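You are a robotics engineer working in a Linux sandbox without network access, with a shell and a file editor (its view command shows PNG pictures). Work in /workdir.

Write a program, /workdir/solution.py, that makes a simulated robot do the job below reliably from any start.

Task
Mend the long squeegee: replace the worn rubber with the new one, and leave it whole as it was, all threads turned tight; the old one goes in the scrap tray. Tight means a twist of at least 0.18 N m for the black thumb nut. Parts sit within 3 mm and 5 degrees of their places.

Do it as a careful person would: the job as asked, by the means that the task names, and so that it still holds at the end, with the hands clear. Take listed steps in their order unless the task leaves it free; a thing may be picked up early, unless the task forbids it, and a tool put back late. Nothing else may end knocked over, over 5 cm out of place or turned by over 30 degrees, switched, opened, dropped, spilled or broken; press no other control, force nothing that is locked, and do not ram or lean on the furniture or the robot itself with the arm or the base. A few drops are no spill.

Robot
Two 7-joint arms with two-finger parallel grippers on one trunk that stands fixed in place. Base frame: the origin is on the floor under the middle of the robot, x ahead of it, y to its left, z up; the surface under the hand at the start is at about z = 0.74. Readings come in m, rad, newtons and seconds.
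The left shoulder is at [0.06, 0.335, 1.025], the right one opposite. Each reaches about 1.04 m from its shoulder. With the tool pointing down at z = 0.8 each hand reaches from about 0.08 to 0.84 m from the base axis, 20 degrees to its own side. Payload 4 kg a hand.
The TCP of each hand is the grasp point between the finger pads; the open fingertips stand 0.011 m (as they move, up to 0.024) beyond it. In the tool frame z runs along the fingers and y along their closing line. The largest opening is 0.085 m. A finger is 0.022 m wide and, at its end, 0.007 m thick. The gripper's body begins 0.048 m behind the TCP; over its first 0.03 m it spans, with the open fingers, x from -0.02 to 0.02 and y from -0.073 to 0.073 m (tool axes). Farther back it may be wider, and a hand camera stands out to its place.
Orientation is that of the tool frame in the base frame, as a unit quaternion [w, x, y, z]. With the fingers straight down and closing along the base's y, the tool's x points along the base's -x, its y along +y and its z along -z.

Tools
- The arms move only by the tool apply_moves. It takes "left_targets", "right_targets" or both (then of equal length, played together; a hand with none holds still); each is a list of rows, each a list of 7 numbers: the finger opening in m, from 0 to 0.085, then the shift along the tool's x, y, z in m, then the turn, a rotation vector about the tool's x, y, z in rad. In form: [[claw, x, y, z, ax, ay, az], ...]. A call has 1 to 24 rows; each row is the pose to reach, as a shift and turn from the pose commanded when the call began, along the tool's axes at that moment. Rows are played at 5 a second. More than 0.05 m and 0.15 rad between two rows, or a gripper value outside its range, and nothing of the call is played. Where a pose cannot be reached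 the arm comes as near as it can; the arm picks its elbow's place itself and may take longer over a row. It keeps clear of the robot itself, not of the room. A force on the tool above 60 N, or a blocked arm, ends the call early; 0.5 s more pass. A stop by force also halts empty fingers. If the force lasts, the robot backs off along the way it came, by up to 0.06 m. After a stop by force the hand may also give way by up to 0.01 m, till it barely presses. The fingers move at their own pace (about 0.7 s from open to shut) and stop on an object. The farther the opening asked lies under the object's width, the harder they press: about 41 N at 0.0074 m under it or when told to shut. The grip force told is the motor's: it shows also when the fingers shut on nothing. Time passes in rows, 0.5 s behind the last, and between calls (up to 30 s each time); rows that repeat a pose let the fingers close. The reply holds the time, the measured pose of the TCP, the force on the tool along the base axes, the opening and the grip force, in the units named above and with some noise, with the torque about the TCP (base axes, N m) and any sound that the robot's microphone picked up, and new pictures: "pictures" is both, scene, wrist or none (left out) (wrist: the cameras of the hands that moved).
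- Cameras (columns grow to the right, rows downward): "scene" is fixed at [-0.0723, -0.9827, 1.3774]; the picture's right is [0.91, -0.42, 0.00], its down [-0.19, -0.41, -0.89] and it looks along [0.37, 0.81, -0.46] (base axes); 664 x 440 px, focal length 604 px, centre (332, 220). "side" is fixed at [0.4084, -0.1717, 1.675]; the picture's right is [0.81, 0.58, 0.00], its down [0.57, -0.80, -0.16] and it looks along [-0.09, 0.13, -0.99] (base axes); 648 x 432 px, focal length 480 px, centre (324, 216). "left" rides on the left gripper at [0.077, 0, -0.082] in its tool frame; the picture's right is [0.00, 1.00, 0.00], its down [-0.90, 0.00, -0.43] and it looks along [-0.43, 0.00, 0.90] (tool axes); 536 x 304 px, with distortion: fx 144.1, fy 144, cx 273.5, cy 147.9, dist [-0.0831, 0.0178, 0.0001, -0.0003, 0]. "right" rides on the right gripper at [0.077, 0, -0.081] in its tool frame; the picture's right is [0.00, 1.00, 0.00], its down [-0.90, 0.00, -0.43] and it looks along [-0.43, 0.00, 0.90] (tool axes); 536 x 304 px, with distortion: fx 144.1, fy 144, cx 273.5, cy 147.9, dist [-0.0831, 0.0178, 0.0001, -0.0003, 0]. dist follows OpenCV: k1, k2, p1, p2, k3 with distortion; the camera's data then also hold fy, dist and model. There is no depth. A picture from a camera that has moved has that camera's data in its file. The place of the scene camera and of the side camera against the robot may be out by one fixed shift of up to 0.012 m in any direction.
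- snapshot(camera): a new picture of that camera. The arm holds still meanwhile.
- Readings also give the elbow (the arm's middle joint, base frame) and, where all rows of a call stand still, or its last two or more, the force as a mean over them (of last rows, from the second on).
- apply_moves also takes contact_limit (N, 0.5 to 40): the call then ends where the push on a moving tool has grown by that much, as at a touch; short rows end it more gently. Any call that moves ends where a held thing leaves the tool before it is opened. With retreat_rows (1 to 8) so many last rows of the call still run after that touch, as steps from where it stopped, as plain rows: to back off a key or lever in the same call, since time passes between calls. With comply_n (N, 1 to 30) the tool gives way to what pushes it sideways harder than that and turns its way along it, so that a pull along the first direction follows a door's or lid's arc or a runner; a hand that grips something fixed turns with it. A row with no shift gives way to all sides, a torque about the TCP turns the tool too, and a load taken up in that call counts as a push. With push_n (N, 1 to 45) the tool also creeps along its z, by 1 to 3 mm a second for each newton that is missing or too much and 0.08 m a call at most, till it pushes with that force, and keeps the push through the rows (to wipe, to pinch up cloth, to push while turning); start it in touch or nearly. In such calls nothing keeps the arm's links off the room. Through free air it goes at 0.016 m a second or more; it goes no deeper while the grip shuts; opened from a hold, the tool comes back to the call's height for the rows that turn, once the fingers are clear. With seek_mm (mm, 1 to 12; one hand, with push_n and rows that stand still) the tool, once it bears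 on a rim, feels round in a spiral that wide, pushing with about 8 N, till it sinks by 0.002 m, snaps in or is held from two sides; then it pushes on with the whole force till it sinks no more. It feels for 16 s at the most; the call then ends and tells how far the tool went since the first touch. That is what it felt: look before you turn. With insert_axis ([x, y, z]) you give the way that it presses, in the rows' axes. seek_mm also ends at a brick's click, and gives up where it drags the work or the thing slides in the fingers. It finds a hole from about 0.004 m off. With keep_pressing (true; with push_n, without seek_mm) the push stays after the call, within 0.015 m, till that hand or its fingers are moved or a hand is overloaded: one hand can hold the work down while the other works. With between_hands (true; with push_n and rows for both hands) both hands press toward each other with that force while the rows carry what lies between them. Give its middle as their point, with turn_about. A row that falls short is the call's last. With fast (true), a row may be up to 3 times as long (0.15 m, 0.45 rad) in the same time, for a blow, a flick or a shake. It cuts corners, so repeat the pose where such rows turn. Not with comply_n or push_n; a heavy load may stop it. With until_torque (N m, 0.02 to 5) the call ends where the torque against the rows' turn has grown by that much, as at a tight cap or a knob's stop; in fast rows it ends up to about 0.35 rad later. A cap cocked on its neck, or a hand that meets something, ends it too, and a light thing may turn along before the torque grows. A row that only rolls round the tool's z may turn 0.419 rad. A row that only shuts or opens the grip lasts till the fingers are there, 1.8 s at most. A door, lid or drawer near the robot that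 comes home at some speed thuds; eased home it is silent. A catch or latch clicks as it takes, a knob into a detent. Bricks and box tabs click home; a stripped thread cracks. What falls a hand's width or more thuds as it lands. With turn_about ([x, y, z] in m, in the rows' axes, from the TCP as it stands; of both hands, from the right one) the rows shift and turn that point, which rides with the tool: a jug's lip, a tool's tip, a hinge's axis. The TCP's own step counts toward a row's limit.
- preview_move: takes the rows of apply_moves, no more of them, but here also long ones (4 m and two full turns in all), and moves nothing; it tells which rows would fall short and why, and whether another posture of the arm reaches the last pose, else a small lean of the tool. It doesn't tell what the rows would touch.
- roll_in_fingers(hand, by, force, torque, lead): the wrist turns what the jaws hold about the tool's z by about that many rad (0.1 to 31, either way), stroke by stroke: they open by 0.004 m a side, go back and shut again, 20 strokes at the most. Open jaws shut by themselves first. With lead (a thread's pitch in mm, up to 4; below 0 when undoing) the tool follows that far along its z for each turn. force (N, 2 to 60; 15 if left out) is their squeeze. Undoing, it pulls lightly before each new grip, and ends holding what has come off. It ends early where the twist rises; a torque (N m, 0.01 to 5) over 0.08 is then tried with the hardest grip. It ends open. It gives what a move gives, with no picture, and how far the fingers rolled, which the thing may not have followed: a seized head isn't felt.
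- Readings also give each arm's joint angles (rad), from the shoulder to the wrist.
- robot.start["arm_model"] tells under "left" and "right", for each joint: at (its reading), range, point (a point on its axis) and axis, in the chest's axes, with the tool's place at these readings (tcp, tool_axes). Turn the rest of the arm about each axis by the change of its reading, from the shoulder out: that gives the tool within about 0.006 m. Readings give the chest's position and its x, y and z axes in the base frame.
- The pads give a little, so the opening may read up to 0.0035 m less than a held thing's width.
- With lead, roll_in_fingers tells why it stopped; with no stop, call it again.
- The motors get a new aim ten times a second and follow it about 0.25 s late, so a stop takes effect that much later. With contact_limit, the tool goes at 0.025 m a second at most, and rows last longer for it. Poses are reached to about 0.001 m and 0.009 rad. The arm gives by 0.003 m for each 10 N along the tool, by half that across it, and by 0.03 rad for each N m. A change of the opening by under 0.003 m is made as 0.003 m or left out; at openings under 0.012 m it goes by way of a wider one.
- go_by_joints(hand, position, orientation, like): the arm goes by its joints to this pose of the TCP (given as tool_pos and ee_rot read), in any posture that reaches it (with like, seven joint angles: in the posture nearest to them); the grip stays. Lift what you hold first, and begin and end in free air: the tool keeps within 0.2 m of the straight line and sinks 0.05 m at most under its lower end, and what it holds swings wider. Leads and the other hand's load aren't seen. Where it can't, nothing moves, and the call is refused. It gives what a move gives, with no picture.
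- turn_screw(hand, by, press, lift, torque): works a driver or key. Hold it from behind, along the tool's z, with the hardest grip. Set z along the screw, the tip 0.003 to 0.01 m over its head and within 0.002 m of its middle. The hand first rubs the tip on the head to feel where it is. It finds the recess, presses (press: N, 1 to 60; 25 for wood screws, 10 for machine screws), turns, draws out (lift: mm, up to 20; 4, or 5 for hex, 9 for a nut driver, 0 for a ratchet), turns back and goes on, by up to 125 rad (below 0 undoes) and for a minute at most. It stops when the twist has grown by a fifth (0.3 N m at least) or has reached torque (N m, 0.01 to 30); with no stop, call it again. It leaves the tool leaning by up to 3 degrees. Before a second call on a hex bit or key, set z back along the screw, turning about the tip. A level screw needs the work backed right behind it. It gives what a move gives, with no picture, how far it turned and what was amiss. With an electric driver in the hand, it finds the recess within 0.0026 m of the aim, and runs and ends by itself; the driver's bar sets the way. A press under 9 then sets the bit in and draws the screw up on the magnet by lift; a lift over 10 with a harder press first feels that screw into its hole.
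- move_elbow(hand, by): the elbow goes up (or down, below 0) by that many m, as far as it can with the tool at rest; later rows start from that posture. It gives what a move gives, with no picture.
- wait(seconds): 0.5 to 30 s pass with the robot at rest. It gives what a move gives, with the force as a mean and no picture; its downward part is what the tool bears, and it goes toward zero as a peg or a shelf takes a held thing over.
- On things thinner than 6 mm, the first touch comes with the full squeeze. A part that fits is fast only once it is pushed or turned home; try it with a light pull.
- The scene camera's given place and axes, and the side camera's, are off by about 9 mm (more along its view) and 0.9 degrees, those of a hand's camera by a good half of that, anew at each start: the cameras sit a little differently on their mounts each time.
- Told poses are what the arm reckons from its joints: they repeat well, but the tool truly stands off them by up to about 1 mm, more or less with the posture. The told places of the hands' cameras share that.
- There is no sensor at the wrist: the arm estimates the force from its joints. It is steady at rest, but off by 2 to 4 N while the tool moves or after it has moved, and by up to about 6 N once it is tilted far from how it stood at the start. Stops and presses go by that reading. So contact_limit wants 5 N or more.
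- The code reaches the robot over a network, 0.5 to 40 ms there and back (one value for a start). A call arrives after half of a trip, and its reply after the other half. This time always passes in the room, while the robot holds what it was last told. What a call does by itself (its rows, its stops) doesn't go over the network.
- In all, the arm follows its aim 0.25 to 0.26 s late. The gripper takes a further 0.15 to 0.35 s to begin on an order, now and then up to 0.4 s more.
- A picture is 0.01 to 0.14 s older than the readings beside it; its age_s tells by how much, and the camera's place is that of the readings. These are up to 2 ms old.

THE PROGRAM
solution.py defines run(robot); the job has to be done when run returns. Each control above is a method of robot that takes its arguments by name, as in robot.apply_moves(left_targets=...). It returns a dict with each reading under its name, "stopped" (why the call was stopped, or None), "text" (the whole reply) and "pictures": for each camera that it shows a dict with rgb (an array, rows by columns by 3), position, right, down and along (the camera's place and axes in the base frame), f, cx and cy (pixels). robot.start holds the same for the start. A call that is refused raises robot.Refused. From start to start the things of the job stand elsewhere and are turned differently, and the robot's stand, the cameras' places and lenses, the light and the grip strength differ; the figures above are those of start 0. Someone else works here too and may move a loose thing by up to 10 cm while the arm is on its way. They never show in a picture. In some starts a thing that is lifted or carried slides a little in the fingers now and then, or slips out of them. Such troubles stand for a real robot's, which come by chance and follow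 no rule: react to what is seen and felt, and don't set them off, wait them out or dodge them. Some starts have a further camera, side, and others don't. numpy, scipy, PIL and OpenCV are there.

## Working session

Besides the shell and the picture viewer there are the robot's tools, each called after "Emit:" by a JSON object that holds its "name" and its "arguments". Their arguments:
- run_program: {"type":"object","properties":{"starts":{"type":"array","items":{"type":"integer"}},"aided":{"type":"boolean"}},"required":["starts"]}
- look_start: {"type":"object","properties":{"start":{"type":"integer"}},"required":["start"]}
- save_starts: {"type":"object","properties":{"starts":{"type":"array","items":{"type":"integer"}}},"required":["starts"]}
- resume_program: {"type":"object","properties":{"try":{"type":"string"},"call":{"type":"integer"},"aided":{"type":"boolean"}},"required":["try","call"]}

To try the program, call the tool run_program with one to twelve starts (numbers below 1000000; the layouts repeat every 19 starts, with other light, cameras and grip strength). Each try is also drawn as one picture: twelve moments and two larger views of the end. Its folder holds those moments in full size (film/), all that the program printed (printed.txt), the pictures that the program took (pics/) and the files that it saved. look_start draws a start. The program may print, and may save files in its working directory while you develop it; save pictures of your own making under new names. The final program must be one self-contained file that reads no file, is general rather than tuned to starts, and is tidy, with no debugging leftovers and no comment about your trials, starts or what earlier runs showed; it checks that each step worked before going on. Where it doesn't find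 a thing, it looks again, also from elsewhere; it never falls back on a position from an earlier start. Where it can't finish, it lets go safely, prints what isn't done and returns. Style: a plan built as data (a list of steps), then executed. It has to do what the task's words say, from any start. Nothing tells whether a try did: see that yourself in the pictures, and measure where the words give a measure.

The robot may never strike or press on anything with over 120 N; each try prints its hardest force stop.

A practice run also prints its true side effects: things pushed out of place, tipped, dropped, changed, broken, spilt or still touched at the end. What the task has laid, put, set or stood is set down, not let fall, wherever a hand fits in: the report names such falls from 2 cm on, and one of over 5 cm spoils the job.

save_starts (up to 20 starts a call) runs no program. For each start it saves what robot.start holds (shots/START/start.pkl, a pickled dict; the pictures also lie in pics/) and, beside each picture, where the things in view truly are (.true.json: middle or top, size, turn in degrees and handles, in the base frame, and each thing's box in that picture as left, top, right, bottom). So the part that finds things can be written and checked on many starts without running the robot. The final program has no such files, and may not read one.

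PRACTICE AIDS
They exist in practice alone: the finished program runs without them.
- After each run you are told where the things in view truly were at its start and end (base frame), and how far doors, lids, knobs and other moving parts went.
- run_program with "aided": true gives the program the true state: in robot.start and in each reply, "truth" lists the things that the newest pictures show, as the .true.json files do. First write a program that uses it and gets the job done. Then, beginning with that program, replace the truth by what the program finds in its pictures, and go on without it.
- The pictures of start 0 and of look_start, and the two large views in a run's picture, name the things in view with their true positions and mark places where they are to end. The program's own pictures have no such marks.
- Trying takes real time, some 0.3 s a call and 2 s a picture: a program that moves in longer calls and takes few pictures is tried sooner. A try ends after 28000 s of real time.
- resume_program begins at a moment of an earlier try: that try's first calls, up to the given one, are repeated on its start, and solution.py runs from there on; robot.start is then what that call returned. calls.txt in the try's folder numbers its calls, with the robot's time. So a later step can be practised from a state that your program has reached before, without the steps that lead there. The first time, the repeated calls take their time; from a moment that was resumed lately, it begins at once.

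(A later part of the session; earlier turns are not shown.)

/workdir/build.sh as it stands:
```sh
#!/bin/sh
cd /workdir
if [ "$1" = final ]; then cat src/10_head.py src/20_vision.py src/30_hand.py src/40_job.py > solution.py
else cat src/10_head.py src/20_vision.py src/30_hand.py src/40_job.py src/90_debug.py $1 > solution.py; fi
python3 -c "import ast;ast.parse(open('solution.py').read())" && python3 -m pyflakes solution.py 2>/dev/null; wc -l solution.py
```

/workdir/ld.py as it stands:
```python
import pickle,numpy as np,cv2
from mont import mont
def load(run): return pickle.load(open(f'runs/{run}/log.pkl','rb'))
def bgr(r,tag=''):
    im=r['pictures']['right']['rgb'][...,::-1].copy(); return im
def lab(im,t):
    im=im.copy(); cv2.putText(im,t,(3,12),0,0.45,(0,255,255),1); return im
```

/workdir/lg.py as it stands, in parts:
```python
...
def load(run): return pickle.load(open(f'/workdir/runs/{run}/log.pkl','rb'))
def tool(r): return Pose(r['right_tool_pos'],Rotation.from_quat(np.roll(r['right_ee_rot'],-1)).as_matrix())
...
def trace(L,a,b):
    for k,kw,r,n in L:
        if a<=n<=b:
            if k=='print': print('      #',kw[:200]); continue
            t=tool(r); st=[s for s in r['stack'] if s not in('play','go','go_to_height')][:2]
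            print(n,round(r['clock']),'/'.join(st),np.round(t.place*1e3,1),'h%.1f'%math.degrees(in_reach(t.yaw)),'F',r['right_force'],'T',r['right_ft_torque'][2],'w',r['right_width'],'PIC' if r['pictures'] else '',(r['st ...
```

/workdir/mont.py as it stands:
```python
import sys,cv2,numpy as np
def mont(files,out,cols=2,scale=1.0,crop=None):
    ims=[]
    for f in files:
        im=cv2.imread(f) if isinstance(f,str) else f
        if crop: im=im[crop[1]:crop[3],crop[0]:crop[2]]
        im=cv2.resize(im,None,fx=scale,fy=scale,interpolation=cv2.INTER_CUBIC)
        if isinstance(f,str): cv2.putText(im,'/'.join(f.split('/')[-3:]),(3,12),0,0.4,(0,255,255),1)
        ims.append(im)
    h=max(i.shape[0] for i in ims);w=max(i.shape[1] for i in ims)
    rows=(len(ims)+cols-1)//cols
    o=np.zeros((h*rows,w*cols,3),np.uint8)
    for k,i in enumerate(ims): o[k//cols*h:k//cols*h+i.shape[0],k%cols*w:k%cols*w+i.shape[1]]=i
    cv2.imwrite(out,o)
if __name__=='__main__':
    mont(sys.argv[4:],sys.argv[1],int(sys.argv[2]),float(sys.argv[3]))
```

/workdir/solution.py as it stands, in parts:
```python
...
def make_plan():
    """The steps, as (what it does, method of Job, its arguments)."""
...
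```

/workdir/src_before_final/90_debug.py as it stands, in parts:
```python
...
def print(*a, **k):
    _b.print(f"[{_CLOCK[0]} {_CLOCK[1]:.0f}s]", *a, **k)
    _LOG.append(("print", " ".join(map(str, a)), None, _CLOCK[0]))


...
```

Emit:
{"name": "resume_program", "arguments": {"try": "035_start75", "call": 300}}

```text
start 75: the program ran to its end; ended at 604 s after 31 calls; force stops 0; side effects: none; picture: runs/039_start75/film.png
truly, at the start (base frame, m): new rubber middle [0.341, 0.16, 0.744], turned 89.0 degrees; clamp bar middle [0.48, -0.06, 0.775], turned -90.0 degrees; black thumb nut middle [0.48, 0.01, 0.786], turned -90.0 degrees; black thumb nut middle [0.48, -0.06, 0.786], turned -90.0 degrees; black thumb nut middle [0.48, -0.13, 0.786], turned -90.0 degrees; worn rubber middle [0.469, -0.06, 0.766], turned -90.0 degrees; scrap top [0.329, -0.114, 0.744], turned -91.0 degrees; green bundle middle [0.465, -0.4, 0.748], turned 0.0 degrees; orange bundle middle [0.465, -0.475, 0.748], turned 0.0 degrees; yellow mesh panel middle [0.515, 0.313, 0.75], turned 0.0 degrees; white sample box left back ear middle [0.553, -0.557, 0.741], turned to 0.0 degrees (shut 90.0, open 0.0); red frame clip middle [0.374, 0.315, 0.748], turned -90.0 degrees; white sample box left side middle [0.466, -0.557, 0.741], turned to 0.0 degrees (shut 90.0, open 0.0); squeegee leaflet middle [0.734, -0.012, 0.873], turned -91.0 degrees; long squeegee middle [0.513, -0.06, 0.768], turned -90.0 degrees; white sample box left lid wing middle [0.64, -0.568, 0.741], turned to 0.0 degrees (shut 90.0, open 0.0)
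truly, at the end (base frame, m): new rubber middle [0.469, -0.059, 0.766], turned -90.0 degrees; clamp bar middle [0.48, -0.059, 0.775], turned -90.0 degrees; black thumb nut middle [0.465, 0.105, 0.747], turned 53.0 degrees; black thumb nut middle [0.399, 0.036, 0.747], turned 53.0 degrees; black thumb nut middle [0.465, -0.225, 0.747], turned 55.0 degrees; worn rubber middle [0.332, -0.114, 0.748], turned -90.0 degrees; scrap top [0.33, -0.114, 0.744], turned -91.0 degrees; corner pin middle [0.335, 0.513, 0.76], turned -90.0 degrees; corner pin middle [0.335, 0.469, 0.76], turned -90.0 degrees; red frame clip middle [0.374, 0.375, 0.748], turned -90.0 degrees; red frame clip middle [0.306, 0.375, 0.748], turned -90.0 degrees; red frame clip middle [0.374, 0.315, 0.748], turned -90.0 degrees; red frame clip middle [0.306, 0.315, 0.748], turned -90.0 degrees; long frame bar middle [0.507, 0.69, 0.75], turned 0.0 degrees; short frame bar middle [0.357, 0.75, 0.75], turned -90.0 degrees; short frame bar middle [0.305, 0.75, 0.75], turned -90.0 degrees
truly, parts that move: white sample box left back ear turns from 90 (shut) to 0 (open) degrees: 0 at the start, 0 to 0 on the way, 0 at the end; white sample box left side turns from 90 (shut) to 0 (open) degrees: 0 at the start, 0 to 0 on the way, 0 at the end; white sample box left lid wing turns from 90 (shut) to 0 (open) degrees: 0 at the start, 0 to 0 on the way, 0 at the end
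................................................................................................................................................................................................................................................................................................................................................................................................................................................................................................................................................................................................................................................................................................................................................................................................................................................................................................................................................................................................................................................................................................................................................................................................................................................................................................................................................................................................................................................................................................................................................................................................................................................................................................................................................................................................................................................................................................................................................................................................................................................................................................................................................................................................................................................................................................................................................................................................................................................................................................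......................................................................................
['bar laid']
```

```bash
cd /workdir && R=$(ls runs | tail -1) && grep -a -v '^\.\.\.' runs/$R/printed.txt | cut -c1-200 && python3 -c "
from lg import *
trace(load('$R'),0,6)" | cut -c1-170; ./build.sh final; cp solution.py final_v2.py
```

```text
[1 569s] [ 0.47   -0.0587  0.7836] [-14.0, -5.3, 9.6]
[4 573s] [ 0.4694 -0.0586  0.8039]
[8 576s] seated True
[29 600s] bar laid
['bar laid']
1 569 feel_down/feel_down [470.  -58.7 783.6] h-91.0 F [-14.0, -5.3, 9.6] T 0.7 w 0.044  
      # [ 0.47   -0.0587  0.7836] [-14.0, -5.3, 9.6]
2 571 set_fingers/release [470.  -58.7 783.7] h-90.9 F [-1.0, 1.8, -1.8] T -0.31 w 0.0555  
3 572 release/_exp [478.1 -56.2 800.2] h-92.4 F [-1.6, 0.3, -1.5] T -0.28 w 0.0555  
4 573 release/_exp [469.4 -58.6 803.9] h-91.1 F [0.9, 1.4, -1.7] T -0.08 w 0.0555  
      # [ 0.4694 -0.0586  0.8039]
5 574 rise/travel [469.3 -59.7 830. ] h-91.3 F [0.6, 1.7, -2.4] T -0.16 w 0.0555  
6 574 move/travel [468.3 -59.  830. ] h-90.2 F [0.9, 1.7, -2.2] T -0.24 w 0.0555  
1568 solution.py
```

```bash
cd /workdir && python3 - <<'E'
from lg import *
import collections,os
c=collections.Counter()
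for d in sorted(glob.glob('runs/0[123]*')):
    if not os.path.exists(d+'/log.pkl'): continue
    L=[e for e in load(d.split('/')[-1]) if e[0]!='print']
    for i,(k,kw,r,n) in enumerate(L):
        if 'seek_mm' in kw:
            who='nut' if 'set_nut_on_stud' in r['stack'] else 'strip'
            c[who,(r['stopped'] or 'None').split(':')[-1][:45]]+=1
for k,v in c.items(): print(k,v)
E
```

```text
('strip', ' it sank and bears again, or is held from two') 17
('nut', ' it sank and bears again, or is held from two') 18
('nut', 'None') 10
('strip', 'None') 2
```

```bash
cd /workdir && python3 - <<'E'
from lg import *
import os
for d in sorted(glob.glob('runs/0[123]*')):
    if not os.path.exists(d+'/log.pkl'): continue
    L=[e for e in load(d.split('/')[-1]) if e[0]!='print']
    for i,(k,kw,r,n) in enumerate(L):
        if 'seek_mm' in kw and not r['stopped']:
            p=tool(r).place
            print(d[5:],n,'nut' if 'set_nut_on_stud' in r['stack'] else 'strip','%.0fs'%(r['clock']-L[i-1][2]['clock']),'z%.1f'%(p[2]*1e3),r['right_force'],'->',[( [s for s in e[2]['stack'] if s not in('play','go','go_to_height')][0],np.round((tool(e[2]).place-p)*1e3).astype(int).tolist(),round(float(np.linalg.norm(e[2]['right_force'])))) for e in L[i+1:i+3]])
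E
```

```text
014_start23 436 nut 17s z808.4 [-0.3, 1.5, 7.4] -> [('look', [0, 0, 0], 8), ('roll', [-1, 1, -1], 6)]
014_start23 518 nut 17s z808.5 [-0.9, -2.2, 3.7] -> [('look', [0, 0, 0], 5), ('roll', [0, 0, 0], 6)]
014_start26 432 nut 17s z808.9 [2.3, -0.5, 7.0] -> [('look', [0, 0, 0], 7), ('roll', [-1, 0, -1], 5)]
014_start27 387 nut 17s z808.9 [0.5, -2.0, 4.8] -> [('look', [0, 0, 0], 5), ('roll', [0, 0, -1], 7)]
016_start34 429 nut 17s z807.9 [2.0, 0.1, 6.9] -> [('look', [0, 0, 0], 7), ('roll', [0, 0, -1], 5)]
016_start36 498 nut 17s z808.5 [10.8, 4.6, 5.1] -> [('look', [0, 0, 0], 13), ('roll', [1, 0, 0], 11)]
016_start39 452 nut 17s z808.4 [-1.0, 1.3, 8.6] -> [('look', [0, 0, 0], 9), ('roll', [0, 0, -1], 4)]
017_start39 53 strip 19s z788.9 [4.7, -1.0, 5.7] -> [('rise', [-1, -1, 24], 8), ('look', [-1, -1, 24], 8)]
022_start21 388 strip 18s z795.4 [-0.3, -1.8, 1.7] -> [('_my_play', [0, 0, 0], 6), ('_my_play', [0, 0, 0], 2)]
022_start21 527 nut 17s z809.2 [-14.4, -4.1, 10.0] -> [('_my_play', [0, 0, 0], 18), ('_my_play', [0, 0, -2], 12)]
027_start50 552 nut 17s z809.1 [0.4, -0.2, 5.1] -> [('look', [0, 0, 0], 5), ('roll', [1, 0, -1], 7)]
027_start51 431 nut 17s z808.4 [-6.9, 1.8, 8.8] -> [('look', [0, 0, 0], 11), ('roll', [0, 0, -1], 8)]
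```

```bash
cd /workdir && cmp solution.py final_v2.py && grep -c -E 'DEBUG|pickle|_exp|truth' solution.py; awk 'length>120' solution.py | wc -l; python3 -m pyflakes solution.py
```

```text
0
0
python3.13: No module named pyflakes
```

Emit:
{"name": "run_program", "arguments": {"starts": [76,77,78,79,80,81,82,83,84,85]}}

```text
start 76: the program ran to its end; ended at 1027 s after 567 calls; force stops 0; side effects: none; picture: runs/040_start76/film.png
truly, at the start (base frame, m): new rubber middle [0.341, 0.087, 0.744], turned -96.0 degrees; clamp bar middle [0.48, -0.06, 0.775], turned -90.0 degrees; black thumb nut middle [0.48, 0.01, 0.786], turned -90.0 degrees; black thumb nut middle [0.48, -0.06, 0.786], turned -90.0 degrees; black thumb nut middle [0.48, -0.13, 0.786], turned -90.0 degrees; worn rubber middle [0.469, -0.06, 0.766], turned -90.0 degrees; scrap top [0.334, -0.181, 0.744], turned -93.0 degrees; green bundle middle [0.465, -0.4, 0.748], turned 0.0 degrees; long squeegee middle [0.513, -0.06, 0.768], turned -90.0 degrees; orange bundle middle [0.465, -0.475, 0.748], turned 0.0 degrees; scrap tray middle [0.334, -0.181, 0.752], turned -93.0 degrees; squeegee leaflet middle [0.692, -0.059, 0.873], turned -87.0 degrees; white sample box left side middle [0.466, -0.557, 0.741], turned to 0.0 degrees (shut 90.0, open 0.0); white sample box left front ear middle [0.378, -0.557, 0.741], turned to -0.0 degrees (shut 90.0, open 0.0); yellow mesh panel middle [0.515, 0.313, 0.75], turned 0.0 degrees; red frame clip middle [0.374, 0.315, 0.748], turned -90.0 degrees
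truly, at the end (base frame, m): new rubber middle [0.469, -0.06, 0.766], turned -90.0 degrees; clamp bar middle [0.48, -0.059, 0.775], turned -90.0 degrees; black thumb nut middle [0.481, 0.01, 0.786], turned 38.0 degrees; black thumb nut middle [0.48, -0.06, 0.786], turned 18.0 degrees; black thumb nut middle [0.48, -0.13, 0.786], turned 29.0 degrees; worn rubber middle [0.335, -0.181, 0.748], turned -93.0 degrees; scrap top [0.334, -0.181, 0.744], turned -93.0 degrees; corner pin middle [0.335, 0.513, 0.76], turned -90.0 degrees; corner pin middle [0.335, 0.469, 0.76], turned -90.0 degrees; red frame clip middle [0.374, 0.375, 0.748], turned -90.0 degrees; red frame clip middle [0.306, 0.375, 0.748], turned -90.0 degrees; red frame clip middle [0.374, 0.315, 0.748], turned -90.0 degrees; red frame clip middle [0.306, 0.315, 0.748], turned -90.0 degrees; long frame bar middle [0.507, 0.69, 0.75], turned 0.0 degrees; short frame bar middle [0.357, 0.75, 0.75], turned -90.0 degrees; short frame bar middle [0.305, 0.75, 0.75], turned -90.0 degrees
truly, parts that move: white sample box left side turns from 90 (shut) to 0 (open) degrees: 0 at the start, 0 to 0 on the way, 0 at the end; white sample box left front ear turns from 90 (shut) to 0 (open) degrees: -0 at the start, -0 to -0 on the way, -0 at the end; white sample box left back ear turns from 90 (shut) to 0 (open) degrees: 0 at the start, 0 to 0 on the way, 0 at the end
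Done: get the arms ready
Done: find the squeegee
Done: find the new rubber
Done: find the scrap tray
Done: unscrew nut 1 and lay it aside
Done: unscrew nut 2 and lay it aside
Done: unscrew nut 3 and lay it aside
Done: take off the clamp bar
Done: put the worn rubber in the scrap tray
Done: fit the new rubber
Done: put back the clamp bar
The nut is tight with 0.42 N m.
Done: screw nut 3 on tight
The nut is tight with 0.58 N m.
Done: screw nut 2 on tight
The nut is tight with 0.59 N m.
Done: screw nut 1 on tight
Done: look the squeegee over
Done: see that the worn rubber is in the scrap tray
Done: take the hand clear

start 77: the program ran to its end; ended at 1034 s after 575 calls; force stops 0; side effects: none; picture: runs/040_start77/film.png
truly, at the start (base frame, m): new rubber middle [0.351, 0.142, 0.744], turned 115.0 degrees; clamp bar middle [0.48, -0.06, 0.775], turned -90.0 degrees; black thumb nut middle [0.48, 0.01, 0.786], turned -90.0 degrees; black thumb nut middle [0.48, -0.06, 0.786], turned -90.0 degrees; black thumb nut middle [0.48, -0.13, 0.786], turned -90.0 degrees; worn rubber middle [0.469, -0.06, 0.766], turned -90.0 degrees; scrap top [0.336, -0.185, 0.744], turned -100.0 degrees; squeegee leaflet middle [0.716, 0.055, 0.873], turned -92.0 degrees; green bundle middle [0.465, -0.4, 0.748], turned 0.0 degrees; scrap tray middle [0.336, -0.185, 0.752], turned -100.0 degrees; yellow mesh panel middle [0.515, 0.313, 0.75], turned 0.0 degrees; long squeegee middle [0.513, -0.06, 0.768], turned -90.0 degrees; orange bundle middle [0.465, -0.475, 0.748], turned 0.0 degrees; red frame clip middle [0.374, 0.315, 0.748], turned -90.0 degrees; red frame clip middle [0.374, 0.375, 0.748], turned -90.0 degrees; red frame clip middle [0.306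, 0.315, 0.748], turned -90.0 degrees
truly, at the end (base frame, m): new rubber middle [0.469, -0.06, 0.766], turned -90.0 degrees; clamp bar middle [0.48, -0.06, 0.775], turned -90.0 degrees; black thumb nut middle [0.481, 0.01, 0.786], turned 36.0 degrees; black thumb nut middle [0.48, -0.06, 0.786], turned 40.0 degrees; black thumb nut middle [0.48, -0.13, 0.786], turned 19.0 degrees; worn rubber middle [0.337, -0.185, 0.748], turned -101.0 degrees; scrap top [0.336, -0.185, 0.744], turned -101.0 degrees; corner pin middle [0.335, 0.513, 0.76], turned -90.0 degrees; corner pin middle [0.335, 0.469, 0.76], turned -90.0 degrees; red frame clip middle [0.374, 0.375, 0.748], turned -90.0 degrees; red frame clip middle [0.306, 0.375, 0.748], turned -90.0 degrees; red frame clip middle [0.374, 0.315, 0.748], turned -90.0 degrees; red frame clip middle [0.306, 0.315, 0.748], turned -90.0 degrees; long frame bar middle [0.507, 0.69, 0.75], turned 0.0 degrees; short frame bar middle [0.357, 0.75, 0.75], turned -90.0 degrees; short frame bar middle [0.305, 0.75, 0.75], turned -90.0 degrees
truly, parts that move: white sample box left side turns from 90 (shut) to 0 (open) degrees: 0 at the start, 0 to 0 on the way, 0 at the end
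Done: get the arms ready
Done: find the squeegee
Done: find the new rubber
Done: find the scrap tray
Done: unscrew nut 1 and lay it aside
Done: unscrew nut 2 and lay it aside
Done: unscrew nut 3 and lay it aside
Trying again: the clamp bar slipped out of the fingers.
Done: take off the clamp bar
Done: put the worn rubber in the scrap tray
Done: fit the new rubber
Done: put back the clamp bar
The nut is tight with 0.55 N m.
Done: screw nut 3 on tight
The nut is tight with 0.34 N m.
Done: screw nut 2 on tight
The nut is tight with 0.53 N m.
Done: screw nut 1 on tight
Done: look the squeegee over
Done: see that the worn rubber is in the scrap tray
Done: take the hand clear

start 78: the program ran to its end; ended at 975 s after 547 calls; force stops 0; side effects: none; picture: runs/040_start78/film.png
truly, at the start (base frame, m): new rubber middle [0.358, 0.095, 0.744], turned 2.0 degrees; clamp bar middle [0.43, -0.11, 0.775], turned -90.0 degrees; black thumb nut middle [0.43, -0.04, 0.786], turned -90.0 degrees; black thumb nut middle [0.43, -0.11, 0.786], turned -90.0 degrees; black thumb nut middle [0.43, -0.18, 0.786], turned -90.0 degrees; worn rubber middle [0.419, -0.11, 0.766], turned -90.0 degrees; scrap top [0.267, -0.195, 0.744], turned -94.0 degrees; green bundle middle [0.415, -0.45, 0.748], turned 0.0 degrees; orange bundle middle [0.415, -0.525, 0.748], turned 0.0 degrees; long squeegee middle [0.463, -0.11, 0.768], turned -90.0 degrees; yellow mesh panel middle [0.465, 0.263, 0.75], turned 0.0 degrees; scrap tray middle [0.267, -0.195, 0.752], turned -94.0 degrees; red frame clip middle [0.324, 0.265, 0.748], turned -90.0 degrees; squeegee leaflet middle [0.706, -0.136, 0.873], turned -86.0 degrees; red frame clip middle [0.256, 0.265, 0.748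], turned -90.0 degrees; red frame clip middle [0.324, 0.325, 0.748], turned -90.0 degrees
truly, at the end (base frame, m): new rubber middle [0.419, -0.11, 0.766], turned -90.0 degrees; clamp bar middle [0.43, -0.11, 0.775], turned -90.0 degrees; black thumb nut middle [0.431, -0.04, 0.786], turned 31.0 degrees; black thumb nut middle [0.43, -0.11, 0.786], turned 26.0 degrees; black thumb nut middle [0.43, -0.18, 0.786], turned 17.0 degrees; worn rubber middle [0.271, -0.196, 0.748], turned -94.0 degrees; scrap top [0.269, -0.195, 0.744], turned -94.0 degrees; corner pin middle [0.285, 0.463, 0.76], turned -90.0 degrees; corner pin middle [0.285, 0.419, 0.76], turned -90.0 degrees; long frame bar middle [0.457, 0.64, 0.75], turned 0.0 degrees; short frame bar middle [0.307, 0.7, 0.75], turned -90.0 degrees; red frame clip middle [0.324, 0.325, 0.748], turned -90.0 degrees; long frame bar middle [0.457, 0.692, 0.75], turned 0.0 degrees; short frame bar middle [0.255, 0.7, 0.75], turned -90.0 degrees; red frame clip middle [0.256, 0.325, 0.748], turned -90.0 degrees; red frame clip middle [0.324, 0.265, 0.748], turned -90.0 degrees
Done: get the arms ready
Done: find the squeegee
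Done: find the new rubber
Done: find the scrap tray
Done: unscrew nut 1 and lay it aside
Done: unscrew nut 2 and lay it aside
Done: unscrew nut 3 and lay it aside
Done: take off the clamp bar
Done: put the worn rubber in the scrap tray
Done: fit the new rubber
Done: put back the clamp bar
The nut is tight with 0.45 N m.
Done: screw nut 3 on tight
The nut is tight with 0.34 N m.
Done: screw nut 2 on tight
The nut is tight with 0.52 N m.
Done: screw nut 1 on tight
Done: look the squeegee over
Done: see that the worn rubber is in the scrap tray
Done: take the hand clear

start 79: the program ran to its end; ended at 1062 s after 590 calls; force stops 0; side effects: none; picture: runs/040_start79/film.png
truly, at the start (base frame, m): new rubber middle [0.376, 0.055, 0.744], turned -121.0 degrees; clamp bar middle [0.48, -0.11, 0.775], turned -90.0 degrees; black thumb nut middle [0.48, -0.04, 0.786], turned -90.0 degrees; black thumb nut middle [0.48, -0.11, 0.786], turned -90.0 degrees; black thumb nut middle [0.48, -0.18, 0.786], turned -90.0 degrees; worn rubber middle [0.469, -0.11, 0.766], turned -90.0 degrees; scrap top [0.355, -0.244, 0.744], turned -94.0 degrees; long squeegee middle [0.513, -0.11, 0.768], turned -90.0 degrees; yellow mesh panel middle [0.515, 0.263, 0.75], turned 0.0 degrees; scrap tray middle [0.355, -0.244, 0.752], turned -94.0 degrees; green bundle middle [0.465, -0.45, 0.748], turned 0.0 degrees; squeegee leaflet middle [0.756, -0.095, 0.873], turned -99.0 degrees; red frame clip middle [0.374, 0.265, 0.748], turned -90.0 degrees; orange bundle middle [0.465, -0.525, 0.748], turned 0.0 degrees; red frame clip middle [0.374, 0.325, 0.748], turned -90.0 degrees; red frame clip middle [0.306, 0.265, 0.748], turned -90.0 degrees
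truly, at the end (base frame, m): new rubber middle [0.47, -0.11, 0.766], turned -90.0 degrees; clamp bar middle [0.481, -0.11, 0.775], turned -90.0 degrees; black thumb nut middle [0.481, -0.04, 0.786], turned 50.0 degrees; black thumb nut middle [0.48, -0.11, 0.786], turned 30.0 degrees; black thumb nut middle [0.48, -0.18, 0.786], turned 18.0 degrees; worn rubber middle [0.356, -0.245, 0.748], turned -94.0 degrees; scrap top [0.355, -0.244, 0.744], turned -94.0 degrees; corner pin middle [0.335, 0.463, 0.76], turned -90.0 degrees; corner pin middle [0.335, 0.419, 0.76], turned -90.0 degrees; short frame bar middle [0.357, 0.7, 0.75], turned -90.0 degrees; short frame bar middle [0.305, 0.7, 0.75], turned -90.0 degrees; long frame bar middle [0.507, 0.64, 0.75], turned 0.0 degrees; red frame clip middle [0.374, 0.325, 0.748], turned -90.0 degrees; red frame clip middle [0.306, 0.325, 0.748], turned -90.0 degrees; long frame bar middle [0.507, 0.692, 0.75], turned 0.0 degrees; red frame clip middle [0.374, 0.265, 0.748], turned -90.0 degrees
truly, parts that move: white sample box left side turns from 90 (shut) to 0 (open) degrees: 0 at the start, 0 to 0 on the way, 0 at the end; white sample box left front ear turns from 90 (shut) to 0 (open) degrees: -0 at the start, -0 to -0 on the way, -0 at the end
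Done: get the arms ready
Done: find the squeegee
Done: find the new rubber
Done: find the scrap tray
Done: unscrew nut 1 and lay it aside
Done: unscrew nut 2 and lay it aside
Done: unscrew nut 3 and lay it aside
Done: take off the clamp bar
Done: put the worn rubber in the scrap tray
Done: fit the new rubber
Done: put back the clamp bar
The nut is tight with 0.30 N m.
Done: screw nut 3 on tight
The nut is tight with 0.42 N m.
Done: screw nut 2 on tight
The nut is tight with 0.58 N m.
Done: screw nut 1 on tight
Done: look the squeegee over
Done: see that the worn rubber is in the scrap tray
Done: take the hand clear

start 80: the program ran to its end; ended at 1004 s after 554 calls; force stops 0; side effects: none; picture: runs/040_start80/film.png
truly, at the start (base frame, m): new rubber middle [0.409, 0.2, 0.744], turned -164.0 degrees; clamp bar middle [0.43, -0.01, 0.775], turned -90.0 degrees; black thumb nut middle [0.43, 0.06, 0.786], turned -90.0 degrees; black thumb nut middle [0.43, -0.01, 0.786], turned -90.0 degrees; black thumb nut middle [0.43, -0.08, 0.786], turned -90.0 degrees; worn rubber middle [0.419, -0.01, 0.766], turned -90.0 degrees; scrap top [0.285, -0.109, 0.744], turned -87.0 degrees; squeegee leaflet middle [0.705, -0.043, 0.873], turned -82.0 degrees; long squeegee middle [0.463, -0.01, 0.768], turned -90.0 degrees; green bundle middle [0.415, -0.35, 0.748], turned 0.0 degrees; scrap tray middle [0.285, -0.109, 0.752], turned -87.0 degrees; orange bundle middle [0.415, -0.425, 0.748], turned 0.0 degrees; yellow mesh panel middle [0.465, 0.363, 0.75], turned 0.0 degrees; red frame clip middle [0.324, 0.365, 0.748], turned -90.0 degrees; white sample box left back ear middle [0.503, -0.507, 0.741], turned to 0.0 degrees (shut 90.0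, open 0.0); red frame clip middle [0.256, 0.365, 0.748], turned -90.0 degrees
truly, at the end (base frame, m): new rubber middle [0.419, -0.011, 0.766], turned -90.0 degrees; clamp bar middle [0.43, -0.011, 0.775], turned -90.0 degrees; black thumb nut middle [0.431, 0.06, 0.786], turned 38.0 degrees; black thumb nut middle [0.43, -0.01, 0.786], turned 30.0 degrees; black thumb nut middle [0.43, -0.08, 0.786], turned 20.0 degrees; worn rubber middle [0.286, -0.112, 0.748], turned -87.0 degrees; scrap top [0.285, -0.109, 0.744], turned -87.0 degrees; corner pin middle [0.285, 0.519, 0.76], turned -90.0 degrees; corner pin middle [0.285, 0.563, 0.76], turned -90.0 degrees; red frame clip middle [0.324, 0.425, 0.748], turned -90.0 degrees; red frame clip middle [0.256, 0.425, 0.748], turned -90.0 degrees; red frame clip middle [0.324, 0.365, 0.748], turned -90.0 degrees; red frame clip middle [0.256, 0.365, 0.748], turned -90.0 degrees; yellow mesh panel middle [0.465, 0.363, 0.75], turned 0.0 degrees; long frame bar middle [0.457, 0.74, 0.75], turned 0.0 degrees; silkscreen leaflet middle [0.693, 0.575, 0.873], turned -90.0 degrees
truly, parts that move: white sample box left back ear turns from 90 (shut) to 0 (open) degrees: 0 at the start, 0 to 0 on the way, 0 at the end
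Done: get the arms ready
Done: find the squeegee
Done: find the new rubber
Done: find the scrap tray
Done: unscrew nut 1 and lay it aside
Done: unscrew nut 2 and lay it aside
Done: unscrew nut 3 and lay it aside
Done: take off the clamp bar
Done: put the worn rubber in the scrap tray
Done: fit the new rubber
Done: put back the clamp bar
The nut is tight with 0.62 N m.
Done: screw nut 3 on tight
The nut is tight with 0.65 N m.
Done: screw nut 2 on tight
The nut is tight with 0.66 N m.
Done: screw nut 1 on tight
Done: look the squeegee over
Done: see that the worn rubber is in the scrap tray
Done: take the hand clear

start 81: the program ran to its end; ended at 1007 s after 556 calls; force stops 0; side effects: none; picture: runs/040_start81/film.png
truly, at the start (base frame, m): new rubber middle [0.381, 0.149, 0.744], turned 96.0 degrees; clamp bar middle [0.48, -0.06, 0.775], turned -90.0 degrees; black thumb nut middle [0.48, 0.01, 0.786], turned -90.0 degrees; black thumb nut middle [0.48, -0.06, 0.786], turned -90.0 degrees; black thumb nut middle [0.48, -0.13, 0.786], turned -90.0 degrees; worn rubber middle [0.469, -0.06, 0.766], turned -90.0 degrees; scrap top [0.359, -0.159, 0.744], turned -84.0 degrees; green bundle middle [0.465, -0.4, 0.748], turned 0.0 degrees; red frame clip middle [0.374, 0.315, 0.748], turned -90.0 degrees; yellow mesh panel middle [0.515, 0.313, 0.75], turned 0.0 degrees; scrap tray middle [0.359, -0.159, 0.752], turned -84.0 degrees; long squeegee middle [0.513, -0.06, 0.768], turned -90.0 degrees; red frame clip middle [0.306, 0.315, 0.748], turned -90.0 degrees; orange bundle middle [0.465, -0.475, 0.748], turned 0.0 degrees; red frame clip middle [0.374, 0.375, 0.748], turned -90.0 degrees; red frame clip middle [0.306, 0.375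, 0.748], turned -90.0 degrees
truly, at the end (base frame, m): new rubber middle [0.469, -0.059, 0.766], turned -90.0 degrees; clamp bar middle [0.48, -0.059, 0.775], turned -90.0 degrees; black thumb nut middle [0.481, 0.011, 0.786], turned 21.0 degrees; black thumb nut middle [0.48, -0.059, 0.786], turned 29.0 degrees; black thumb nut middle [0.48, -0.129, 0.786], turned 41.0 degrees; worn rubber middle [0.358, -0.16, 0.748], turned -84.0 degrees; scrap top [0.359, -0.158, 0.744], turned -84.0 degrees; corner pin middle [0.335, 0.513, 0.76], turned -90.0 degrees; corner pin middle [0.335, 0.469, 0.76], turned -90.0 degrees; red frame clip middle [0.374, 0.375, 0.748], turned -90.0 degrees; red frame clip middle [0.306, 0.375, 0.748], turned -90.0 degrees; red frame clip middle [0.374, 0.315, 0.748], turned -90.0 degrees; red frame clip middle [0.306, 0.315, 0.748], turned -90.0 degrees; long frame bar middle [0.507, 0.69, 0.75], turned 0.0 degrees; short frame bar middle [0.357, 0.75, 0.75], turned -90.0 degrees; short frame bar middle [0.305, 0.75, 0.75], turned -90.0 degrees
Done: get the arms ready
Done: find the squeegee
Done: find the new rubber
Done: find the scrap tray
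Done: unscrew nut 1 and lay it aside
Done: unscrew nut 2 and lay it aside
Done: unscrew nut 3 and lay it aside
Done: take off the clamp bar
Done: put the worn rubber in the scrap tray
Done: fit the new rubber
Done: put back the clamp bar
The nut is tight with 0.72 N m.
Done: screw nut 3 on tight
The nut is tight with 0.39 N m.
Done: screw nut 2 on tight
The nut is tight with 0.42 N m.
Done: screw nut 1 on tight
Done: look the squeegee over
Done: see that the worn rubber is in the scrap tray
Done: take the hand clear

start 82: the program ran to its end; ended at 1072 s after 608 calls; force stops 0; side effects: none; picture: runs/040_start82/film.png
truly, at the start (base frame, m): new rubber middle [0.367, 0.177, 0.744], turned 80.0 degrees; clamp bar middle [0.48, -0.06, 0.775], turned -90.0 degrees; black thumb nut middle [0.48, 0.01, 0.786], turned -90.0 degrees; black thumb nut middle [0.48, -0.06, 0.786], turned -90.0 degrees; black thumb nut middle [0.48, -0.13, 0.786], turned -90.0 degrees; worn rubber middle [0.469, -0.06, 0.766], turned -90.0 degrees; scrap top [0.346, -0.17, 0.744], turned -74.0 degrees; green bundle middle [0.465, -0.4, 0.748], turned 0.0 degrees; scrap tray middle [0.346, -0.17, 0.752], turned -74.0 degrees; long squeegee middle [0.513, -0.06, 0.768], turned -90.0 degrees; orange bundle middle [0.465, -0.475, 0.748], turned 0.0 degrees; squeegee leaflet middle [0.737, -0.073, 0.873], turned -108.0 degrees; white sample box left side middle [0.466, -0.557, 0.741], turned to 0.0 degrees (shut 90.0, open 0.0); red frame clip middle [0.374, 0.315, 0.748], turned -90.0 degrees; yellow mesh panel middle [0.515, 0.313, 0.75], turned 0.0 degrees; white sample box left back ear middle [0.553, -0.557, 0.741], turned to 0.0 degrees (shut 90.0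, open 0.0)
truly, at the end (base frame, m): new rubber middle [0.47, -0.06, 0.766], turned -90.0 degrees; clamp bar middle [0.48, -0.06, 0.775], turned -91.0 degrees; black thumb nut middle [0.481, 0.01, 0.786], turned 39.0 degrees; black thumb nut middle [0.48, -0.06, 0.786], turned 38.0 degrees; black thumb nut middle [0.48, -0.13, 0.786], turned 26.0 degrees; worn rubber middle [0.346, -0.17, 0.748], turned -74.0 degrees; scrap top [0.346, -0.17, 0.744], turned -74.0 degrees; corner pin middle [0.335, 0.513, 0.76], turned -90.0 degrees; corner pin middle [0.335, 0.469, 0.76], turned -90.0 degrees; red frame clip middle [0.374, 0.375, 0.748], turned -90.0 degrees; red frame clip middle [0.306, 0.375, 0.748], turned -90.0 degrees; red frame clip middle [0.374, 0.315, 0.748], turned -90.0 degrees; red frame clip middle [0.306, 0.315, 0.748], turned -90.0 degrees; long frame bar middle [0.507, 0.69, 0.75], turned 0.0 degrees; short frame bar middle [0.357, 0.75, 0.75], turned -90.0 degrees; short frame bar middle [0.305, 0.75, 0.75], turned -90.0 degrees
truly, parts that move: white sample box left side turns from 90 (shut) to 0 (open) degrees: 0 at the start, 0 to 0 on the way, 0 at the end; white sample box left back ear turns from 90 (shut) to 0 (open) degrees: 0 at the start, 0 to 0 on the way, 0 at the end
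Done: get the arms ready
Done: find the squeegee
Done: find the new rubber
Done: find the scrap tray
Done: unscrew nut 1 and lay it aside
Done: unscrew nut 2 and lay it aside
Done: unscrew nut 3 and lay it aside
Done: take off the clamp bar
Done: put the worn rubber in the scrap tray
Done: fit the new rubber
Done: put back the clamp bar
The nut is tight with 0.47 N m.
Done: screw nut 3 on tight
The nut is tight with 0.32 N m.
Done: screw nut 2 on tight
Trying again: the nut is not where it was laid.
The nut is tight with 0.42 N m.
Done: screw nut 1 on tight
Done: look the squeegee over
Done: see that the worn rubber is in the scrap tray
Done: take the hand clear

start 83: the program ran to its end; ended at 1023 s after 578 calls; force stops 0; side effects: none; picture: runs/040_start83/film.png
truly, at the start (base frame, m): new rubber middle [0.307, 0.178, 0.744], turned -86.0 degrees; clamp bar middle [0.43, -0.01, 0.775], turned -90.0 degrees; black thumb nut middle [0.43, 0.06, 0.786], turned -90.0 degrees; black thumb nut middle [0.43, -0.01, 0.786], turned -90.0 degrees; black thumb nut middle [0.43, -0.08, 0.786], turned -90.0 degrees; worn rubber middle [0.419, -0.01, 0.766], turned -90.0 degrees; scrap top [0.307, -0.148, 0.744], turned -90.0 degrees; yellow mesh panel middle [0.465, 0.363, 0.75], turned 0.0 degrees; long squeegee middle [0.463, -0.01, 0.768], turned -90.0 degrees; green bundle middle [0.415, -0.35, 0.748], turned 0.0 degrees; squeegee leaflet middle [0.677, 0.007, 0.873], turned -96.0 degrees; red frame clip middle [0.324, 0.365, 0.748], turned -90.0 degrees; scrap tray middle [0.307, -0.148, 0.752], turned -90.0 degrees; red frame clip middle [0.324, 0.425, 0.748], turned -90.0 degrees; red frame clip middle [0.256, 0.365, 0.748],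 turned -90.0 degrees; orange bundle middle [0.415, -0.425, 0.748], turned 0.0 degrees
truly, at the end (base frame, m): new rubber middle [0.419, -0.011, 0.766], turned -90.0 degrees; clamp bar middle [0.43, -0.011, 0.775], turned -90.0 degrees; black thumb nut middle [0.431, 0.06, 0.786], turned 31.0 degrees; black thumb nut middle [0.43, -0.01, 0.786], turned 24.0 degrees; black thumb nut middle [0.43, -0.08, 0.786], turned -20.0 degrees; worn rubber middle [0.308, -0.149, 0.748], turned -89.0 degrees; scrap top [0.307, -0.148, 0.744], turned -90.0 degrees; corner pin middle [0.285, 0.519, 0.76], turned -90.0 degrees; corner pin middle [0.285, 0.563, 0.76], turned -90.0 degrees; red frame clip middle [0.324, 0.425, 0.748], turned -90.0 degrees; red frame clip middle [0.256, 0.425, 0.748], turned -90.0 degrees; red frame clip middle [0.324, 0.365, 0.748], turned -90.0 degrees; red frame clip middle [0.256, 0.365, 0.748], turned -90.0 degrees; yellow mesh panel middle [0.465, 0.363, 0.75], turned 0.0 degrees; long frame bar middle [0.457, 0.74, 0.75], turned 0.0 degrees; scrap tray middle [0.307, -0.148, 0.752], turned -90.0 degrees
Done: get the arms ready
Done: find the squeegee
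Done: find the new rubber
Done: find the scrap tray
Done: unscrew nut 1 and lay it aside
Done: unscrew nut 2 and lay it aside
Done: unscrew nut 3 and lay it aside
Done: take off the clamp bar
Done: put the worn rubber in the scrap tray
Done: fit the new rubber
Done: put back the clamp bar
The nut is tight with 0.44 N m.
Done: screw nut 3 on tight
The nut is tight with 0.46 N m.
Done: screw nut 2 on tight
The nut is tight with 0.49 N m.
Done: screw nut 1 on tight
Done: look the squeegee over
Done: see that the worn rubber is in the scrap tray
Done: take the hand clear

start 84: the program ran to its end; ended at 1127 s after 624 calls; force stops 0; side effects: none; picture: runs/040_start84/film.png
truly, at the start (base frame, m): new rubber middle [0.417, 0.129, 0.744], turned 129.0 degrees; clamp bar middle [0.53, -0.01, 0.775], turned -90.0 degrees; black thumb nut middle [0.53, 0.06, 0.786], turned -90.0 degrees; black thumb nut middle [0.53, -0.01, 0.786], turned -90.0 degrees; black thumb nut middle [0.53, -0.08, 0.786], turned -90.0 degrees; worn rubber middle [0.519, -0.01, 0.766], turned -90.0 degrees; scrap top [0.387, -0.132, 0.744], turned -98.0 degrees; scrap tray middle [0.387, -0.132, 0.752], turned -98.0 degrees; red frame clip middle [0.424, 0.365, 0.748], turned -90.0 degrees; long squeegee middle [0.563, -0.01, 0.768], turned -90.0 degrees; red frame clip middle [0.356, 0.365, 0.748], turned -90.0 degrees; green bundle middle [0.515, -0.35, 0.748], turned 0.0 degrees; yellow mesh panel middle [0.565, 0.363, 0.75], turned 0.0 degrees; red frame clip middle [0.424, 0.425, 0.748], turned -90.0 degrees; red frame clip middle [0.356, 0.425, 0.748], turned -90.0 degrees; orange bundle middle [0.515, -0.425, 0.748], turned 0.0 degrees
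truly, at the end (base frame, m): new rubber middle [0.519, -0.01, 0.766], turned -90.0 degrees; clamp bar middle [0.531, -0.009, 0.775], turned -90.0 degrees; black thumb nut middle [0.531, 0.06, 0.786], turned -10.0 degrees; black thumb nut middle [0.53, -0.01, 0.786], turned 26.0 degrees; black thumb nut middle [0.53, -0.08, 0.786], turned 19.0 degrees; worn rubber middle [0.387, -0.133, 0.748], turned -98.0 degrees; scrap top [0.387, -0.132, 0.744], turned -98.0 degrees; corner pin middle [0.385, 0.519, 0.76], turned -90.0 degrees; corner pin middle [0.385, 0.563, 0.76], turned -90.0 degrees; red frame clip middle [0.356, 0.425, 0.748], turned -90.0 degrees; red frame clip middle [0.424, 0.425, 0.748], turned -90.0 degrees; red frame clip middle [0.356, 0.365, 0.748], turned -90.0 degrees; red frame clip middle [0.424, 0.365, 0.748], turned -90.0 degrees; scrap tray middle [0.387, -0.132, 0.752], turned -98.0 degrees; yellow mesh panel middle [0.565, 0.363, 0.75], turned 0.0 degrees; short frame bar middle [0.355, 0.8, 0.75], turned -90.0 degrees
Done: get the arms ready
Done: find the squeegee
Done: find the new rubber
Done: find the scrap tray
Done: unscrew nut 1 and lay it aside
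Done: unscrew nut 2 and lay it aside
Done: unscrew nut 3 and lay it aside
Done: take off the clamp bar
Done: put the worn rubber in the scrap tray
Done: fit the new rubber
Done: put back the clamp bar
Trying again: the nut has slid in the fingers.
The nut is tight with 0.53 N m.
Done: screw nut 3 on tight
The nut is tight with 0.35 N m.
Done: screw nut 2 on tight
The nut is tight with 0.60 N m.
Done: screw nut 1 on tight
Done: look the squeegee over
Done: see that the worn rubber is in the scrap tray
Done: take the hand clear

start 85: the program ran to its end; ended at 1042 s after 567 calls; force stops 0; side effects: none; picture: runs/040_start85/film.png
truly, at the start (base frame, m): new rubber middle [0.37, 0.104, 0.744], turned 97.0 degrees; clamp bar middle [0.53, -0.01, 0.775], turned -90.0 degrees; black thumb nut middle [0.53, 0.06, 0.786], turned -90.0 degrees; black thumb nut middle [0.53, -0.01, 0.786], turned -90.0 degrees; black thumb nut middle [0.53, -0.08, 0.786], turned -90.0 degrees; worn rubber middle [0.519, -0.01, 0.766], turned -90.0 degrees; scrap top [0.396, -0.14, 0.744], turned -90.0 degrees; green bundle middle [0.515, -0.35, 0.748], turned 0.0 degrees; scrap tray middle [0.396, -0.14, 0.752], turned -90.0 degrees; orange bundle middle [0.515, -0.425, 0.748], turned 0.0 degrees; red frame clip middle [0.424, 0.365, 0.748], turned -90.0 degrees; long squeegee middle [0.563, -0.01, 0.768], turned -90.0 degrees; red frame clip middle [0.356, 0.365, 0.748], turned -90.0 degrees; yellow mesh panel middle [0.565, 0.363, 0.75], turned 0.0 degrees; red frame clip middle [0.424, 0.425, 0.748], turned -90.0 degrees; red frame clip middle [0.356, 0.425, 0.748], turned -90.0 degrees
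truly, at the end (base frame, m): new rubber middle [0.519, -0.01, 0.766], turned -90.0 degrees; clamp bar middle [0.53, -0.01, 0.775], turned -90.0 degrees; black thumb nut middle [0.531, 0.06, 0.786], turned 20.0 degrees; black thumb nut middle [0.53, -0.01, 0.786], turned 29.0 degrees; black thumb nut middle [0.53, -0.08, 0.786], turned 19.0 degrees; worn rubber middle [0.395, -0.14, 0.748], turned -90.0 degrees; scrap top [0.395, -0.14, 0.744], turned -90.0 degrees; corner pin middle [0.385, 0.519, 0.76], turned -90.0 degrees; corner pin middle [0.385, 0.563, 0.76], turned -90.0 degrees; red frame clip middle [0.356, 0.425, 0.748], turned -90.0 degrees; red frame clip middle [0.424, 0.425, 0.748], turned -90.0 degrees; red frame clip middle [0.356, 0.365, 0.748], turned -90.0 degrees; red frame clip middle [0.424, 0.365, 0.748], turned -90.0 degrees; scrap tray middle [0.395, -0.14, 0.752], turned -90.0 degrees; yellow mesh panel middle [0.565, 0.363, 0.75], turned 0.0 degrees; short frame bar middle [0.355, 0.8, 0.75], turned -90.0 degrees
truly, parts that move: white sample box left side turns from 90 (shut) to 0 (open) degrees: 0 at the start, 0 to 0 on the way, 0 at the end; white sample box left front ear turns from 90 (shut) to 0 (open) degrees: -0 at the start, -0 to -0 on the way, -0 at the end; white sample box left back ear turns from 90 (shut) to 0 (open) degrees: 0 at the start, 0 to 0 on the way, 0 at the end
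Done: get the arms ready
Done: find the squeegee
Done: find the new rubber
Done: find the scrap tray
Done: unscrew nut 1 and lay it aside
Done: unscrew nut 2 and lay it aside
Done: unscrew nut 3 and lay it aside
Done: take off the clamp bar
Done: put the worn rubber in the scrap tray
Done: fit the new rubber
Done: put back the clamp bar
The nut is tight with 0.39 N m.
Done: screw nut 3 on tight
The nut is tight with 0.48 N m.
Done: screw nut 2 on tight
The nut is tight with 0.38 N m.
Done: screw nut 1 on tight
Done: look the squeegee over
Done: see that the worn rubber is in the scrap tray
Done: take the hand clear
```

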